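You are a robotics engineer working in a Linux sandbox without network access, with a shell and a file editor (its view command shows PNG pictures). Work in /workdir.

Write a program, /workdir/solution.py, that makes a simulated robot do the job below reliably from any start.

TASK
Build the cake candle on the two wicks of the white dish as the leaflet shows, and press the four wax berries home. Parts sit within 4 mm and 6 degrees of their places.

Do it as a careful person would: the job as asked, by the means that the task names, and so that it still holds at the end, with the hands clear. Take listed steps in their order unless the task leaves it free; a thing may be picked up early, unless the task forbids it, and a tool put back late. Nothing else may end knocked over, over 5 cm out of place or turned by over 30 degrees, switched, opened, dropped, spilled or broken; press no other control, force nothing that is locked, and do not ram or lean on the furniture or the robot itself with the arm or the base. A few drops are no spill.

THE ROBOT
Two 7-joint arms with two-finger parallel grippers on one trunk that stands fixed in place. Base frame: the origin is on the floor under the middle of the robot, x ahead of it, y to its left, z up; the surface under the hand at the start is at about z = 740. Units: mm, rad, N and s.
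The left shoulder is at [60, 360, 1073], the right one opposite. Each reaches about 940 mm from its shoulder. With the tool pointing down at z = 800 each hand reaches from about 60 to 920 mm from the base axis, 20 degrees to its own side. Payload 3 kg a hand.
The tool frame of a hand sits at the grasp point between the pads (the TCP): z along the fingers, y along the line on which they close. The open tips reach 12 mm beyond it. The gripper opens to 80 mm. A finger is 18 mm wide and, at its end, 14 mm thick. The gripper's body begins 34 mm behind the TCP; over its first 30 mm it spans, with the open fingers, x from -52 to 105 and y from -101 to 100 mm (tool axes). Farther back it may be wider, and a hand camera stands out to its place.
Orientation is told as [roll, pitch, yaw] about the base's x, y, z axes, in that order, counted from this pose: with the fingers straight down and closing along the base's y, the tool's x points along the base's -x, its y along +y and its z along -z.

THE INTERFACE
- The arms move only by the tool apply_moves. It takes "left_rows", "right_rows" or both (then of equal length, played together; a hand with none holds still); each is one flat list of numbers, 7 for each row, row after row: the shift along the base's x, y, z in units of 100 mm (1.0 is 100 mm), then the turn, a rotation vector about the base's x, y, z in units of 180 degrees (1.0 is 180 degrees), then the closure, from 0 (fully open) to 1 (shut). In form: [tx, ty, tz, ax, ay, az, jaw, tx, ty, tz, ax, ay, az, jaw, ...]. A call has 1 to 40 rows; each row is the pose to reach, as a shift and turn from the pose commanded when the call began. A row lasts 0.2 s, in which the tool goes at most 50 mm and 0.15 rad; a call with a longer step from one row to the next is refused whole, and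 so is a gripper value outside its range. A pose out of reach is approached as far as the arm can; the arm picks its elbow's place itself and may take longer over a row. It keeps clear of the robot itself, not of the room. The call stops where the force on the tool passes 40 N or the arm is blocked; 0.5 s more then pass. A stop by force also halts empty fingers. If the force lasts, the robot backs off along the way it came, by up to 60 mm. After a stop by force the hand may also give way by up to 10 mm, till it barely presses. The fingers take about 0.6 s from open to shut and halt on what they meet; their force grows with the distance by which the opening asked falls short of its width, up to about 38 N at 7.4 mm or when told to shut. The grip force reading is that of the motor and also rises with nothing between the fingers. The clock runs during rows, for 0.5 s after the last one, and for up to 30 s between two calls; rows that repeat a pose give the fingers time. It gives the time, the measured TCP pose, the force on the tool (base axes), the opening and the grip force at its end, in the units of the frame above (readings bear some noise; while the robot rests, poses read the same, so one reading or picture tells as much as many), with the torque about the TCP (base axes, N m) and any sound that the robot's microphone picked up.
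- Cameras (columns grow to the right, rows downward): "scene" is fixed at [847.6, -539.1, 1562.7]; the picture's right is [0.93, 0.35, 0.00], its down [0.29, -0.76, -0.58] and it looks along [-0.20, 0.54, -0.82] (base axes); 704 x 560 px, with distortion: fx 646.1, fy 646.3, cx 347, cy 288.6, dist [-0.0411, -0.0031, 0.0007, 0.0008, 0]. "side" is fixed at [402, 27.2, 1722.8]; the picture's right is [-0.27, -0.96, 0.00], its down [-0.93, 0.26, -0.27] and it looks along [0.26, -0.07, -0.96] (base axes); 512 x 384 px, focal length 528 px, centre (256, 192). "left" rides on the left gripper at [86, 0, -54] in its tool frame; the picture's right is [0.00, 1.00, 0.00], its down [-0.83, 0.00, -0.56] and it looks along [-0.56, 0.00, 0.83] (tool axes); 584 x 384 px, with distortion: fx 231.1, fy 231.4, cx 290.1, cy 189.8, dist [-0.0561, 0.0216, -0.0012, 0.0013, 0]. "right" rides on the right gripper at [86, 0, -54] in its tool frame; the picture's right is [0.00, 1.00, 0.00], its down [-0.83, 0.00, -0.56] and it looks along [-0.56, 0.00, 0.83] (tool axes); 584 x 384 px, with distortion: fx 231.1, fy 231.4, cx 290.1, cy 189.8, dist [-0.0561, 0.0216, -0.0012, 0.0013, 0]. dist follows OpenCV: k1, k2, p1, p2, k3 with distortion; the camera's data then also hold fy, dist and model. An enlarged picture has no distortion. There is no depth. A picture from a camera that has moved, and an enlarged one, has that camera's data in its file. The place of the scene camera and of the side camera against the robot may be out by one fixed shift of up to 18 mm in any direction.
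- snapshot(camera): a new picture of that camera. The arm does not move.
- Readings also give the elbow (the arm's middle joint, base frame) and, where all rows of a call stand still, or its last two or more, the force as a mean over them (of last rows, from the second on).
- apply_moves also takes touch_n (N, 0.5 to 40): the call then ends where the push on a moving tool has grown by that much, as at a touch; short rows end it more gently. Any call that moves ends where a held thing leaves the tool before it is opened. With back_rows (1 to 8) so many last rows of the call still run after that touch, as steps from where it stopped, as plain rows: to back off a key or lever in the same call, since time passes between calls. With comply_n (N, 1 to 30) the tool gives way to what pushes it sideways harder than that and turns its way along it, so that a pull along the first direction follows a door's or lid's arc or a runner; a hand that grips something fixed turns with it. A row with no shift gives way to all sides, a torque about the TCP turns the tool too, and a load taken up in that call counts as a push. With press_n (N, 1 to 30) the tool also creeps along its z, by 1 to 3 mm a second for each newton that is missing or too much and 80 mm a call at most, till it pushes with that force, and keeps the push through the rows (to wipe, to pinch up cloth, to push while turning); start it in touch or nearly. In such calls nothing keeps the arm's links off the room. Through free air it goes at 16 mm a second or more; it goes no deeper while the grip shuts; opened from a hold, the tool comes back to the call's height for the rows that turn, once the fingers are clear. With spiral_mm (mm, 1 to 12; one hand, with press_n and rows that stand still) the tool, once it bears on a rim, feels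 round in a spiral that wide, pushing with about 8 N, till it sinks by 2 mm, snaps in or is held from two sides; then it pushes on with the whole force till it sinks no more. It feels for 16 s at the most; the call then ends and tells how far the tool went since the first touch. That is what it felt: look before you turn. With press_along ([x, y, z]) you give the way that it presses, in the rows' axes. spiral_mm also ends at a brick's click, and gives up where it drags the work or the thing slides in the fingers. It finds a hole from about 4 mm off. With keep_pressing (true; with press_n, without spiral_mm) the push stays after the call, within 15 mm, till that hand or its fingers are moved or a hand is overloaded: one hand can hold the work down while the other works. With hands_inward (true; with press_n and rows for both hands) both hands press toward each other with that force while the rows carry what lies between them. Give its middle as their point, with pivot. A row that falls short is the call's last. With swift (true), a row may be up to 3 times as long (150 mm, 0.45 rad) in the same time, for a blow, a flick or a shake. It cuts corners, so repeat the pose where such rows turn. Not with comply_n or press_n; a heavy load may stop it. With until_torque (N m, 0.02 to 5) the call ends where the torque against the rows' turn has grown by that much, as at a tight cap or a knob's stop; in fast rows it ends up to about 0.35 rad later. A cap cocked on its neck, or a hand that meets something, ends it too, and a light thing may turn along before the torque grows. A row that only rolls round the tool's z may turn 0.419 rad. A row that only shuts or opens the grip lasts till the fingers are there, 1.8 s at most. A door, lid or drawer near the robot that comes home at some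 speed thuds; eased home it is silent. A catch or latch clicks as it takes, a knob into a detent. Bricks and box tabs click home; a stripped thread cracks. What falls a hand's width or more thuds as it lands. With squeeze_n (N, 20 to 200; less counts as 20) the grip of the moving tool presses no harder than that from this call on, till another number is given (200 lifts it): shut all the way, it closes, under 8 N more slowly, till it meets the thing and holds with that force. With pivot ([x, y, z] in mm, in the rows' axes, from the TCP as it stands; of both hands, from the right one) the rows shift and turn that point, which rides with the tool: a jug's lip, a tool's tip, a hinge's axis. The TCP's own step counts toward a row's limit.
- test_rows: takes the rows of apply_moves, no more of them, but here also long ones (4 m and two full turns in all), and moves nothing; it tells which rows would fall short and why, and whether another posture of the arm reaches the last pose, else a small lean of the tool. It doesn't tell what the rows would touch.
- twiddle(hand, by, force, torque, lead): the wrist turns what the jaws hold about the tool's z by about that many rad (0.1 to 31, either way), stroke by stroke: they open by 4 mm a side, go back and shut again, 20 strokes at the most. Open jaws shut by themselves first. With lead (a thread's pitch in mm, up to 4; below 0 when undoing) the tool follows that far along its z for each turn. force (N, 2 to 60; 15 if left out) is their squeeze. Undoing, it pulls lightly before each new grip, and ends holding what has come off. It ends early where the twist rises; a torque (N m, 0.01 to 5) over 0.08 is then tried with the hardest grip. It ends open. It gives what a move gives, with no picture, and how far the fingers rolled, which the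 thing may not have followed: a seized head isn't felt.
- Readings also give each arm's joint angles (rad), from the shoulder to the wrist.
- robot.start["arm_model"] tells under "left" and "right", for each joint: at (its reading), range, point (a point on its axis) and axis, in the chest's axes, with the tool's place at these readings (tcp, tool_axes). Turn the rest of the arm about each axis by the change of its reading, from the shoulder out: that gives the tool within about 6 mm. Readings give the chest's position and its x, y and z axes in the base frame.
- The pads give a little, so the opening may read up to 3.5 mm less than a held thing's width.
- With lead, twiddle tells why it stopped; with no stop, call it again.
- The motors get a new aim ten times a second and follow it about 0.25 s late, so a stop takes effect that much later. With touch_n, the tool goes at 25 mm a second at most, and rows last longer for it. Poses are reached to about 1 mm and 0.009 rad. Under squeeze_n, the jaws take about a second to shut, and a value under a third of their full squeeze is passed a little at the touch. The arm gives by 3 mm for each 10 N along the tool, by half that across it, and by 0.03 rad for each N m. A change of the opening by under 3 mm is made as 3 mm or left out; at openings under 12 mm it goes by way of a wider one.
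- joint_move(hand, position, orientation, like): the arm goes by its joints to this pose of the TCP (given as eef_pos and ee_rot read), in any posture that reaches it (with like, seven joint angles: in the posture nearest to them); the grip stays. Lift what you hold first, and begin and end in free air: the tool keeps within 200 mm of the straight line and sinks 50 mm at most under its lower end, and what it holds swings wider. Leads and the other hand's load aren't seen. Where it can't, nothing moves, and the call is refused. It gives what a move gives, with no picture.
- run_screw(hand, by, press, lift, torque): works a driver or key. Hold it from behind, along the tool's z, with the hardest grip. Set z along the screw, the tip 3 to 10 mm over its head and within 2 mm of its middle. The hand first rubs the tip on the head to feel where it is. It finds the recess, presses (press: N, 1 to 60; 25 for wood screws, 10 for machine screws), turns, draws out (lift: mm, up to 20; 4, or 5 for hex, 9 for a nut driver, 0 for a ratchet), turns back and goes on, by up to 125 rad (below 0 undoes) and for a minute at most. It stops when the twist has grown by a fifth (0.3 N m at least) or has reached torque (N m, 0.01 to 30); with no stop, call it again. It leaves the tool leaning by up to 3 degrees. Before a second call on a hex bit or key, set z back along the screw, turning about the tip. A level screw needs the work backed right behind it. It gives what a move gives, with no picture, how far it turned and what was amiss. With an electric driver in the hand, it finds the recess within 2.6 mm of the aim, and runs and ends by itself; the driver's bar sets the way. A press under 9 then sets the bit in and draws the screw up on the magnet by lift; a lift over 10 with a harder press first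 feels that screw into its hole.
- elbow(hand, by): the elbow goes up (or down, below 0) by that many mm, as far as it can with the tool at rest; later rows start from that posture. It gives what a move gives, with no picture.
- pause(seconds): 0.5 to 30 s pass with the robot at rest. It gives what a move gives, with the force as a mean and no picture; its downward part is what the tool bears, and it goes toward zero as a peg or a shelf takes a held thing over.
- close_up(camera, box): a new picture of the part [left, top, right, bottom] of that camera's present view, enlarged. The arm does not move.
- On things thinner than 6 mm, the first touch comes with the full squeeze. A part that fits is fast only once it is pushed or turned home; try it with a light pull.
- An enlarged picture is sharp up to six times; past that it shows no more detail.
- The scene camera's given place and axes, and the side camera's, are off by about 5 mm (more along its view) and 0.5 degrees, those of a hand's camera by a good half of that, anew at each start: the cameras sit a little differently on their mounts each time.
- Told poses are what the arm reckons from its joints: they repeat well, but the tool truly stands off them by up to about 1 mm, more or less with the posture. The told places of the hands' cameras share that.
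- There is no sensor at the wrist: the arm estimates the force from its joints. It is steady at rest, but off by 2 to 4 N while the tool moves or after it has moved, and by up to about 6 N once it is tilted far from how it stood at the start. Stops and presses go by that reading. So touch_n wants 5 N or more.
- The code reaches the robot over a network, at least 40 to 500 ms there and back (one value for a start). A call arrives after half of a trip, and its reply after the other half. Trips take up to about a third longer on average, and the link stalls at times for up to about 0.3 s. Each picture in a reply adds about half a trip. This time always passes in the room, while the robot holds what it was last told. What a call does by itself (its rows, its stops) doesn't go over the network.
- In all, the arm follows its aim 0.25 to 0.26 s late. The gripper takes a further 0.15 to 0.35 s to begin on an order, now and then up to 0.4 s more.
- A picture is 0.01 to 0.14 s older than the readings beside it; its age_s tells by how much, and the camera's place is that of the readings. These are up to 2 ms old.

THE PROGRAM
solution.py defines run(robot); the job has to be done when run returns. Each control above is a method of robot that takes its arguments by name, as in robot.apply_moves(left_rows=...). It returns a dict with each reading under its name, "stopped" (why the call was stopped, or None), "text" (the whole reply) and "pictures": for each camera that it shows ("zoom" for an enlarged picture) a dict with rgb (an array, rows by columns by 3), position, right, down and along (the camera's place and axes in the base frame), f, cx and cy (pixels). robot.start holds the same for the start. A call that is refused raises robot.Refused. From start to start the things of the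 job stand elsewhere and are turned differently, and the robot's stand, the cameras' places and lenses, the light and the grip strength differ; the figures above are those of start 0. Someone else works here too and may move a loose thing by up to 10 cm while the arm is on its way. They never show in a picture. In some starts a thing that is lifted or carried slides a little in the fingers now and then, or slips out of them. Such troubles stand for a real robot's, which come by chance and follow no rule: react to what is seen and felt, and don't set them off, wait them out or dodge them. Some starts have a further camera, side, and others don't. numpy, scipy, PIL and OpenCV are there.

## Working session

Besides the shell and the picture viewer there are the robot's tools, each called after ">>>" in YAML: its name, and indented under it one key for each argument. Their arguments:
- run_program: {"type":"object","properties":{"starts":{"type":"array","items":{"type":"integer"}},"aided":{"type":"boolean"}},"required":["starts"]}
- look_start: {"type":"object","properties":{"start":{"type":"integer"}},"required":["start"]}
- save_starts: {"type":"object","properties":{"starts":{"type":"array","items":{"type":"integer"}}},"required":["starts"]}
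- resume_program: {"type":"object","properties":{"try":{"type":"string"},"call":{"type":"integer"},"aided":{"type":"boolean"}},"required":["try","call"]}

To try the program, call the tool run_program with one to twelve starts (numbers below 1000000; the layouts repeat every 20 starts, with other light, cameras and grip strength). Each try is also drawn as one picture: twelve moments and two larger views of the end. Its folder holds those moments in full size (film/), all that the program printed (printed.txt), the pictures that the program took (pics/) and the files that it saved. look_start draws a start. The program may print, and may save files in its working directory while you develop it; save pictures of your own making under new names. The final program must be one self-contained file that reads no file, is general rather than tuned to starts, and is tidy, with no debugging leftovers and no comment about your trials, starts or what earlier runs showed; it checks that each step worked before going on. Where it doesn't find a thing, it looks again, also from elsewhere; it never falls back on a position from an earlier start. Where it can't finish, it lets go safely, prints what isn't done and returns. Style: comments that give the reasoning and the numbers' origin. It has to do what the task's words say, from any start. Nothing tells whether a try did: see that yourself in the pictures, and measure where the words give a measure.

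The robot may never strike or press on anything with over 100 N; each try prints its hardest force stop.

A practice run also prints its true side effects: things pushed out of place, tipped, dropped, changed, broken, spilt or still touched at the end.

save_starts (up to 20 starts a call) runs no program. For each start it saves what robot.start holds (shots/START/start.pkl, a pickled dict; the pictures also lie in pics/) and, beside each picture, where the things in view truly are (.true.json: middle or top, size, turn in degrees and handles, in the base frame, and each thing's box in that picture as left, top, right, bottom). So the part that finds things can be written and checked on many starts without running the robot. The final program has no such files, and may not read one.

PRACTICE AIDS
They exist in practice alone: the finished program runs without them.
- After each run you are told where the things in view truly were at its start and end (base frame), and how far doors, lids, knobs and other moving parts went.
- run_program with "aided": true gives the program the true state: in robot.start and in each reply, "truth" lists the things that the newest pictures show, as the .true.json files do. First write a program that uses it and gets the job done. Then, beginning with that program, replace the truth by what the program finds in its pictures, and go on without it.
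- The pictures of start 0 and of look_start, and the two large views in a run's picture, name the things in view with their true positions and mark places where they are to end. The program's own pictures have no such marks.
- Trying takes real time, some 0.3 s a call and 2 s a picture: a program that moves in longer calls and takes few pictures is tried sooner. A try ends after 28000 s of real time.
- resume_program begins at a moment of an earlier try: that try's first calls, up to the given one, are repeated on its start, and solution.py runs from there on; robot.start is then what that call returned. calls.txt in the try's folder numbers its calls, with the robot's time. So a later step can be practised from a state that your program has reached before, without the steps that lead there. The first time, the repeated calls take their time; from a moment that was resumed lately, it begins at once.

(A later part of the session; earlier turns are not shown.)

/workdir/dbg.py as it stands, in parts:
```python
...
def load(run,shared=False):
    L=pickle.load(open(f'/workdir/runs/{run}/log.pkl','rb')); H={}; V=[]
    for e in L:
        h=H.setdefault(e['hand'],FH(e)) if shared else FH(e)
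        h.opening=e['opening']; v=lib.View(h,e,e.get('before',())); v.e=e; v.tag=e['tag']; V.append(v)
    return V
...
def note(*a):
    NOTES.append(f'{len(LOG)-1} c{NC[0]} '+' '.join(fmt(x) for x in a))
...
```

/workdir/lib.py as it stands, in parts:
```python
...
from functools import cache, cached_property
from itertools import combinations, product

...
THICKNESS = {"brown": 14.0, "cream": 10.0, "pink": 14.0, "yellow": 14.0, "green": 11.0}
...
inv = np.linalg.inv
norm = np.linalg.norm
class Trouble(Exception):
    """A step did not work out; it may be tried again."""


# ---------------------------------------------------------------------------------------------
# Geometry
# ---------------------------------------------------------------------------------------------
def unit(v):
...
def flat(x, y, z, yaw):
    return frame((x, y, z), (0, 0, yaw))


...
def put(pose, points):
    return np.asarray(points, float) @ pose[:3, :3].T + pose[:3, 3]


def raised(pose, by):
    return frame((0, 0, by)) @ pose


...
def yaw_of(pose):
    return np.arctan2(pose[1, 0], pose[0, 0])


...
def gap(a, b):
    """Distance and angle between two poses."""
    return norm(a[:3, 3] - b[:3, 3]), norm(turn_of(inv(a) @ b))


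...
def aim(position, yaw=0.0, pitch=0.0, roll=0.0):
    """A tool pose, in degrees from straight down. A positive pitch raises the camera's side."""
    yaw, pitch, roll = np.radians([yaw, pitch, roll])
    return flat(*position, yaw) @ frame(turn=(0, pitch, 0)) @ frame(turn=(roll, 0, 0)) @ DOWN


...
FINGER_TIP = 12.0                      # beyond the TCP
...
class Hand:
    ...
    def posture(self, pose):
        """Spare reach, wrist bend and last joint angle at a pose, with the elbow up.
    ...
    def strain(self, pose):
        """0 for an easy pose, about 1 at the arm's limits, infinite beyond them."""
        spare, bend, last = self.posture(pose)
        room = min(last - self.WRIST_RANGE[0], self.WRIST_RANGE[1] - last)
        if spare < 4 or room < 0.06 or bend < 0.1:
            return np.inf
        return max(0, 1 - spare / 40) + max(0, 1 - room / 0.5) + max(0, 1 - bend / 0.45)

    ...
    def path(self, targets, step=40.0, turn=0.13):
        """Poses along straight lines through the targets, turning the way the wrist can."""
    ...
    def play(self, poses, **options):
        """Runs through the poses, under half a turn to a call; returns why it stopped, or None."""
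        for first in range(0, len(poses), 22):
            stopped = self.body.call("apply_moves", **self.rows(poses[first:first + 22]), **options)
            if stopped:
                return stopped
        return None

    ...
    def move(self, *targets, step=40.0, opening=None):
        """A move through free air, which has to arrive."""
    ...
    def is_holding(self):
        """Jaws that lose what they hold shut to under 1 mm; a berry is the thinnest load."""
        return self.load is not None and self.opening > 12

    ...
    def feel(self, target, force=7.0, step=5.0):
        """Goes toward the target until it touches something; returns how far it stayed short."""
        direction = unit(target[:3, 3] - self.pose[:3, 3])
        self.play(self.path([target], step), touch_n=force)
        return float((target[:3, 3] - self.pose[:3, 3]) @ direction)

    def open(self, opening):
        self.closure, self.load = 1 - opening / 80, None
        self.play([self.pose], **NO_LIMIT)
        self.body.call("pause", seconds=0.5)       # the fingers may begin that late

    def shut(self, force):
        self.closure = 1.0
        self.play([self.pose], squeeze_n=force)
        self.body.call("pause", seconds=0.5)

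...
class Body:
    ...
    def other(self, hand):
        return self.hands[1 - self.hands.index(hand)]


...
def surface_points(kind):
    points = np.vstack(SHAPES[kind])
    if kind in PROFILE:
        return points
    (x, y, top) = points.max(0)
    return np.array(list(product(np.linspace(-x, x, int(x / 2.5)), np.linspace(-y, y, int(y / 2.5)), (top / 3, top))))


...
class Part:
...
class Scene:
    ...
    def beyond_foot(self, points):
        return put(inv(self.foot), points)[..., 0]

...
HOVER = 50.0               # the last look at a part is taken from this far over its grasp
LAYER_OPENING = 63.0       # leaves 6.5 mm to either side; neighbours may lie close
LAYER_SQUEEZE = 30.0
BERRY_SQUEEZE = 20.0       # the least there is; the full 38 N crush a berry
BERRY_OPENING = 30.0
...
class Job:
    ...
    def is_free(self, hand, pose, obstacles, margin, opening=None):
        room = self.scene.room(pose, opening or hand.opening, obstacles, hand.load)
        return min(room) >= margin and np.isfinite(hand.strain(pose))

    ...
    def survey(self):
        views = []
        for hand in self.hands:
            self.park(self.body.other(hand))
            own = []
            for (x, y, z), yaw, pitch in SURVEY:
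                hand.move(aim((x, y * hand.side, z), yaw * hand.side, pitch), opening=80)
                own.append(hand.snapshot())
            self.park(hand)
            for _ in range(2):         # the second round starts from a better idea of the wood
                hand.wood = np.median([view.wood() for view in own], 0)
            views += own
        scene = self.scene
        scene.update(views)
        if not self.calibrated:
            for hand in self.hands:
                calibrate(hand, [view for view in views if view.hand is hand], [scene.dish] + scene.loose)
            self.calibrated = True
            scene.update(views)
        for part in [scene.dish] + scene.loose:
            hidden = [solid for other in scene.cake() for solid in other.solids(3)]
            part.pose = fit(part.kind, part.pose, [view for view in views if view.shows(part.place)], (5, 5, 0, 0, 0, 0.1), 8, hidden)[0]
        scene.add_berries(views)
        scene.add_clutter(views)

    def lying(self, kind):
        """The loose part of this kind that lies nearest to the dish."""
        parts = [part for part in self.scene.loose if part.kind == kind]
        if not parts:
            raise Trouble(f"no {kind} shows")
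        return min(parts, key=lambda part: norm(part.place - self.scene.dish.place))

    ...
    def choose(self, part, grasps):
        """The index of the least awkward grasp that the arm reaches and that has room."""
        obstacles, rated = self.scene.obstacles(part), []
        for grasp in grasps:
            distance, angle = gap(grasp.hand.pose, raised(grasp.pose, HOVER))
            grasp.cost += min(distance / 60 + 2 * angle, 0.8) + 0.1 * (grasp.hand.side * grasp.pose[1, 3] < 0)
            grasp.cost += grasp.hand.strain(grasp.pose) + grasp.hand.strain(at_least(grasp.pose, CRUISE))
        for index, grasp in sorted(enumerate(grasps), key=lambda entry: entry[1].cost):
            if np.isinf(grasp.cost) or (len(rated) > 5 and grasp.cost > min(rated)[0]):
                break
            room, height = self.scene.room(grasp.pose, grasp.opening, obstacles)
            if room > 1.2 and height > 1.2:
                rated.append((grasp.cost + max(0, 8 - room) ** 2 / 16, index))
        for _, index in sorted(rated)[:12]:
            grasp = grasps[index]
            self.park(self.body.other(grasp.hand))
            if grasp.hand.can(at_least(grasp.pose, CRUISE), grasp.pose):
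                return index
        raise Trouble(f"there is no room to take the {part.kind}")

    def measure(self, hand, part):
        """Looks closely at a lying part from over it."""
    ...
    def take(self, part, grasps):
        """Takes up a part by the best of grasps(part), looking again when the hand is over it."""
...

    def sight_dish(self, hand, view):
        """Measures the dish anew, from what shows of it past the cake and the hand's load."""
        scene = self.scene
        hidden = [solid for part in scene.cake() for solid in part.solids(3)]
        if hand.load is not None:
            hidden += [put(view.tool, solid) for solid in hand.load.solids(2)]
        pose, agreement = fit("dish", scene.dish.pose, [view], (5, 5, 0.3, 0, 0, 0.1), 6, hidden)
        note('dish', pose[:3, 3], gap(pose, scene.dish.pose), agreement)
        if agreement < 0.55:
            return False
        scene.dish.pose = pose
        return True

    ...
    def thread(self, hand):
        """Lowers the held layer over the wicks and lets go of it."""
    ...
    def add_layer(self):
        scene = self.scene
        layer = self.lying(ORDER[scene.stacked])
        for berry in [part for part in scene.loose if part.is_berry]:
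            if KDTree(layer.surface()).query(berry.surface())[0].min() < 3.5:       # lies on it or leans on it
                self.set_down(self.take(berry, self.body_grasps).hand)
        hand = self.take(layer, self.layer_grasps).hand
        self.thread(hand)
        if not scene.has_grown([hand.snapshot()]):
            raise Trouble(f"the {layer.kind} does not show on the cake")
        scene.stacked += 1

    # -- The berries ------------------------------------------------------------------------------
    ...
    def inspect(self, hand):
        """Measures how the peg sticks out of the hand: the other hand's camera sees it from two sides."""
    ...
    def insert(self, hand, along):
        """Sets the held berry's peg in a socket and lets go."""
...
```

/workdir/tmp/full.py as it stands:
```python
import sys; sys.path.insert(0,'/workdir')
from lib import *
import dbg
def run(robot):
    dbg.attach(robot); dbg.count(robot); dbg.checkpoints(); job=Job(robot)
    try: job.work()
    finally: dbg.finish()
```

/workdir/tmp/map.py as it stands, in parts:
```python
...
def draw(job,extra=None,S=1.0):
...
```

```bash
cd /workdir && python - <<'E'
s=open('src/a_base.py').read()
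s=s.replace('''    """A step did not work out; it may be tried again."""
''','''    """A step did not work out; it may be tried again."""


class NoRoom(Trouble):
    """No hand can get at a part where it lies."""
''')
open('src/a_base.py','w').write(s)
s=open('src/g_job.py').read()
s=s.replace('raise Trouble(f"there is no room to take the {part.kind}")','raise NoRoom(f"there is no room to take the {part.kind}")')
s=s.replace('''    def sight_dish(self, hand, view):
''','''    def slides(self, layer):
        """Free ways over the table (lists of poses) to where the layer can be taken, the shortest first."""
        scene, obstacles = self.scene, self.scene.obstacles(layer)
        tree, rim = KDTree(obstacles[:, :2]), surface_points(layer.kind)
        rim = rim[np.any(np.abs(rim[:, :2]) > rim[:, :2].max(0) - 1, 1) & (rim[:, 2] == rim[:, 2].max())]

        def room(pose):
            points = put(pose, rim)
            return min(tree.query(points[:, :2])[0].min(), -scene.beyond_foot(points).max(), points[:, 0].min() - scene.near)

        least = min(room(layer.pose) - 1, 6)       # it may begin in touch with a neighbour
        steps = range(-135, 136, 15)
        for x, y, turn in sorted(product(steps, steps, np.radians(range(-90, 91, 30))), key=lambda way: norm(way[:2]) + 60 * abs(way[2])):
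            count = int(np.hypot(x, y) + 60 * abs(turn)) // 6 + 2
            way = [layer.pose @ flat(x * part, y * part, 0, turn * part) for part in np.linspace(0, 1, count)]
            if room(way[-1]) < 10 or any(room(pose) < least for pose in way):
                continue
            grasps = [way[-1] @ aim((offset, 0, 2.5 + FINGER_TIP), yaw) for offset in (0, 28, -28) for yaw in (0, 180)]
            if any(min(hand.strain(pose) for hand in self.hands) < 0.7 and scene.room(pose, LAYER_OPENING, obstacles)[0] > 6 for pose in grasps):
                yield way

    def slide(self, layer):
        """Slides a layer out of a tight place with the finger tips on its top, the palm along it.

        The pads hold the wax better than the table does: under 8 N it follows within about 3 mm.
        """
        obstacles, top = self.scene.obstacles(layer), THICKNESS[layer.kind]
        grips = [aim((offset, 0, top + FINGER_TIP), yaw, pitch) for pitch in (0, 20, -20) for offset in (0, 20, -20) for yaw in (90, -90)]

        def plan():
            for way in islice(self.slides(layer), 40):
                for grip, hand in product(grips, sorted(self.hands, key=lambda hand: norm(hand.shoulder - layer.place))):
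                    poses = [pose @ grip for pose in way[::3] + way[-1:]]
                    lasts = [hand.posture(pose)[2] for pose in poses]
                    if np.ptp(lasts) < np.pi and all(hand.strain(pose) < 1 and self.is_free(hand, pose, obstacles, 3, SLIDING_OPENING) for pose in poses):
                        return hand, grip, way
            raise Trouble(f"there is no room to slide the {layer.kind}")

        hand, grip, way = plan()
        self.park(self.body.other(hand))
        self.travel(hand, raised(way[0] @ grip, HOVER), SLIDING_OPENING)
        self.measure(hand, layer)
        if gap(layer.pose, way[0])[0] > 6:
            raise Trouble(f"the {layer.kind} is not where it was")
        if hand.feel(raised(way[0] @ grip, -4), 5) > 10:
            raise Trouble(f"the fingers met something on their way to the {layer.kind}")
        start, correction = hand.pose, inv(way[0]) @ layer.pose
        way = [pose @ inv(way[0]) @ start for pose in way[:1] + way]
        hand.play(way, press_n=8, press_along=[0, 0, -1])
        layer.pose = way[-1] @ inv(start) @ layer.pose
        note('slid', layer.place, gap(hand.pose, way[-1]))
        hand.move(raised(hand.pose, HOVER), step=20)

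    def sight_dish(self, hand, view):
''').replace("start, correction = hand.pose, inv(way[0]) @ layer.pose","start = hand.pose")
s=s.replace('''        hand = self.take(layer, self.layer_grasps).hand
        self.thread(hand)''','''        try:
            hand = self.take(layer, self.layer_grasps).hand
        except NoRoom:
            self.slide(layer)
            hand = self.take(layer, self.layer_grasps).hand
        self.thread(hand)''')
s=s.replace('''LAYER_SQUEEZE = 30.0
''','''SLIDING_OPENING = 44.0     # both tips stay on a layer's top up to 20 mm off its middle
LAYER_SQUEEZE = 30.0
''')
s=s.replace('''        for hand in self.hands:
            if not hand.is_holding():
                hand.load = None
''','''        for hand in self.hands:
            if hand.load is not None:
                hand.shut(BERRY_SQUEEZE if hand.load.is_berry else LAYER_SQUEEZE)      # on nothing, if it has just slipped
            if not hand.is_holding():
                hand.load = None
''')
open('src/g_job.py','w').write(s)
s=open('src/a_base.py').read()
s=s.replace("from itertools import combinations, product","from itertools import combinations, islice, product")
open('src/a_base.py','w').write(s)
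E
./build.sh; cat > tmp/t_slide.py <<'E'
import sys; sys.path.insert(0,'/workdir'); sys.path.insert(0,'/workdir/tmp')
from lib import *
import dbg,pickle,time
from map import draw
class Stop(Exception): pass
ims=[]
for a,kind in (('034_start44:58','brown'),('034_start45:26','brown'),('034_start46:26','brown'),('034_start49:205','yellow')):
    r,c=a.split(':'); job=pickle.load(open(f'runs/{r}/state_{c}.pkl','rb'))
    layer=job.lying(kind); t=time.time()
    def park(h): pass
    def travel(hand,pose,op):
        import inspect; L=inspect.currentframe().f_back.f_locals; raise Stop(L['hand'],L['grip'],L['way'])
    job.park=park; job.travel=travel
    try: job.slide(layer)
    except Stop as e:
        hand,grip,way=e.args; print(a,hand.name,np.round(grip[:3,3]),np.round(way[-1][:2,3]),np.degrees(yaw_of(way[-1])),len(way),time.time()-t)
        job.scene.loose.append(Part(kind,way[-1])); ims.append(draw(job,[(way[0]@grip,44),(way[-1]@grip,44)],0.7))
    except Trouble as e: print(a,e); ims.append(draw(job,S=0.7))
cv2.imwrite('tmp/s.png',np.vstack([np.hstack(ims[i:i+2]) for i in range(0,len(ims),2)]))
E
python tmp/t_slide.py
```

```text
034_start44:58 left [ 0.  0. 26.] [775. 225.] 60.4859718135098 14 0.30620861053466797
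034_start45:26 left [-20.   0.  26.] [661. 208.] 32.0609939632247 7 0.4300870895385742
034_start46:26 left [ 0.  0. 26.] [701. 256.] -1.5753323703764688 12 0.5071637630462646
034_start49:205 left [ 0.  0. 26.] [506. 237.] -0.6106743566600158 7 0.20495271682739258
```

View /workdir/tmp/s.png

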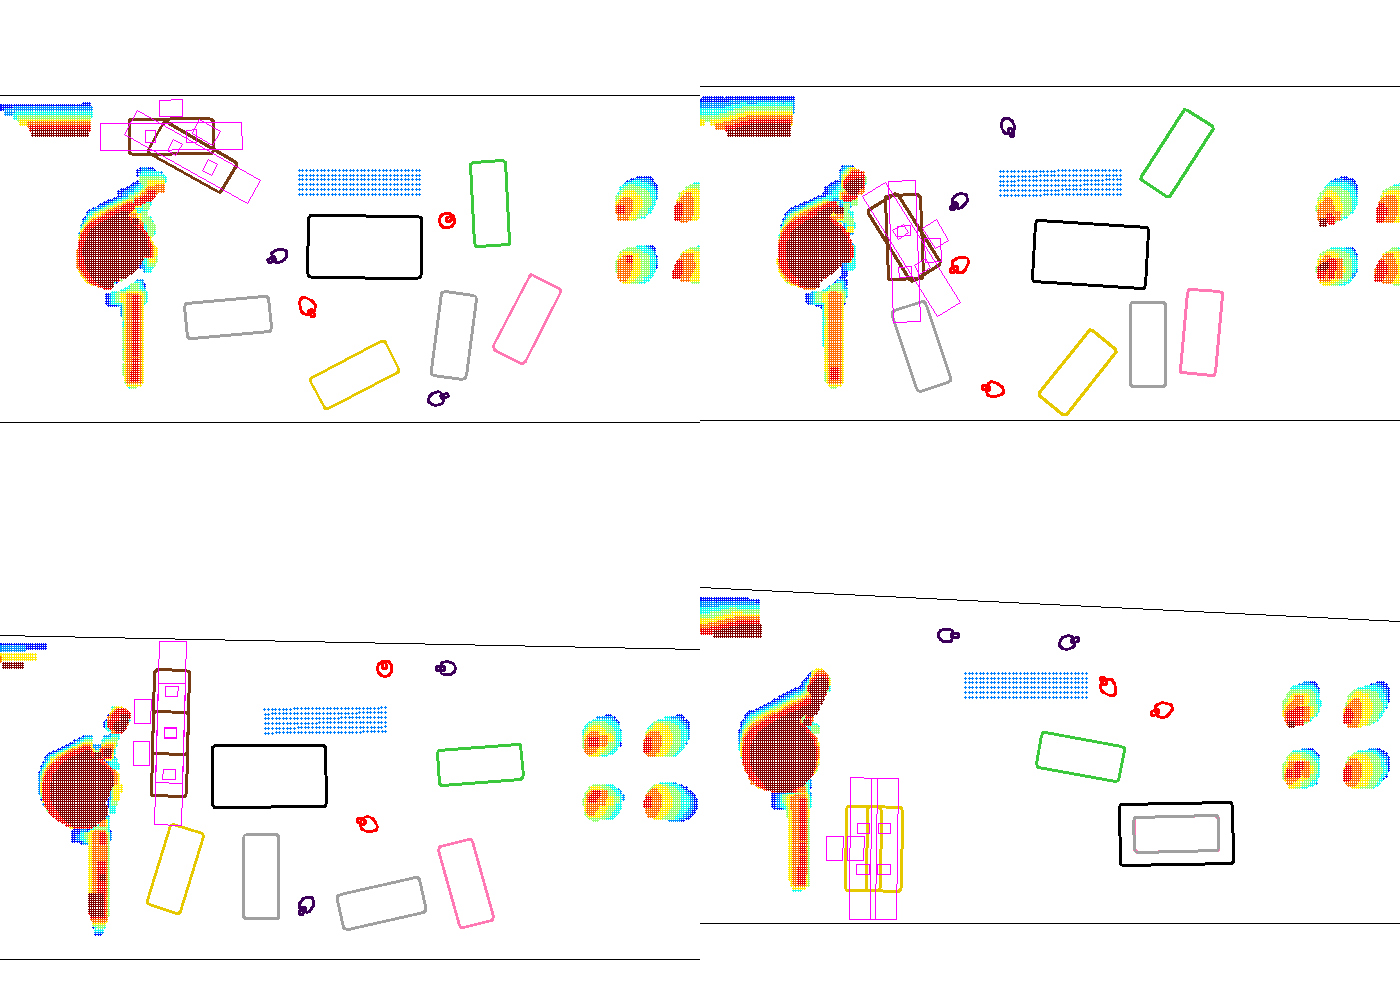

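```bash
cd /workdir && cp tmp/full.py solution.py
```

```text
(no output)
```

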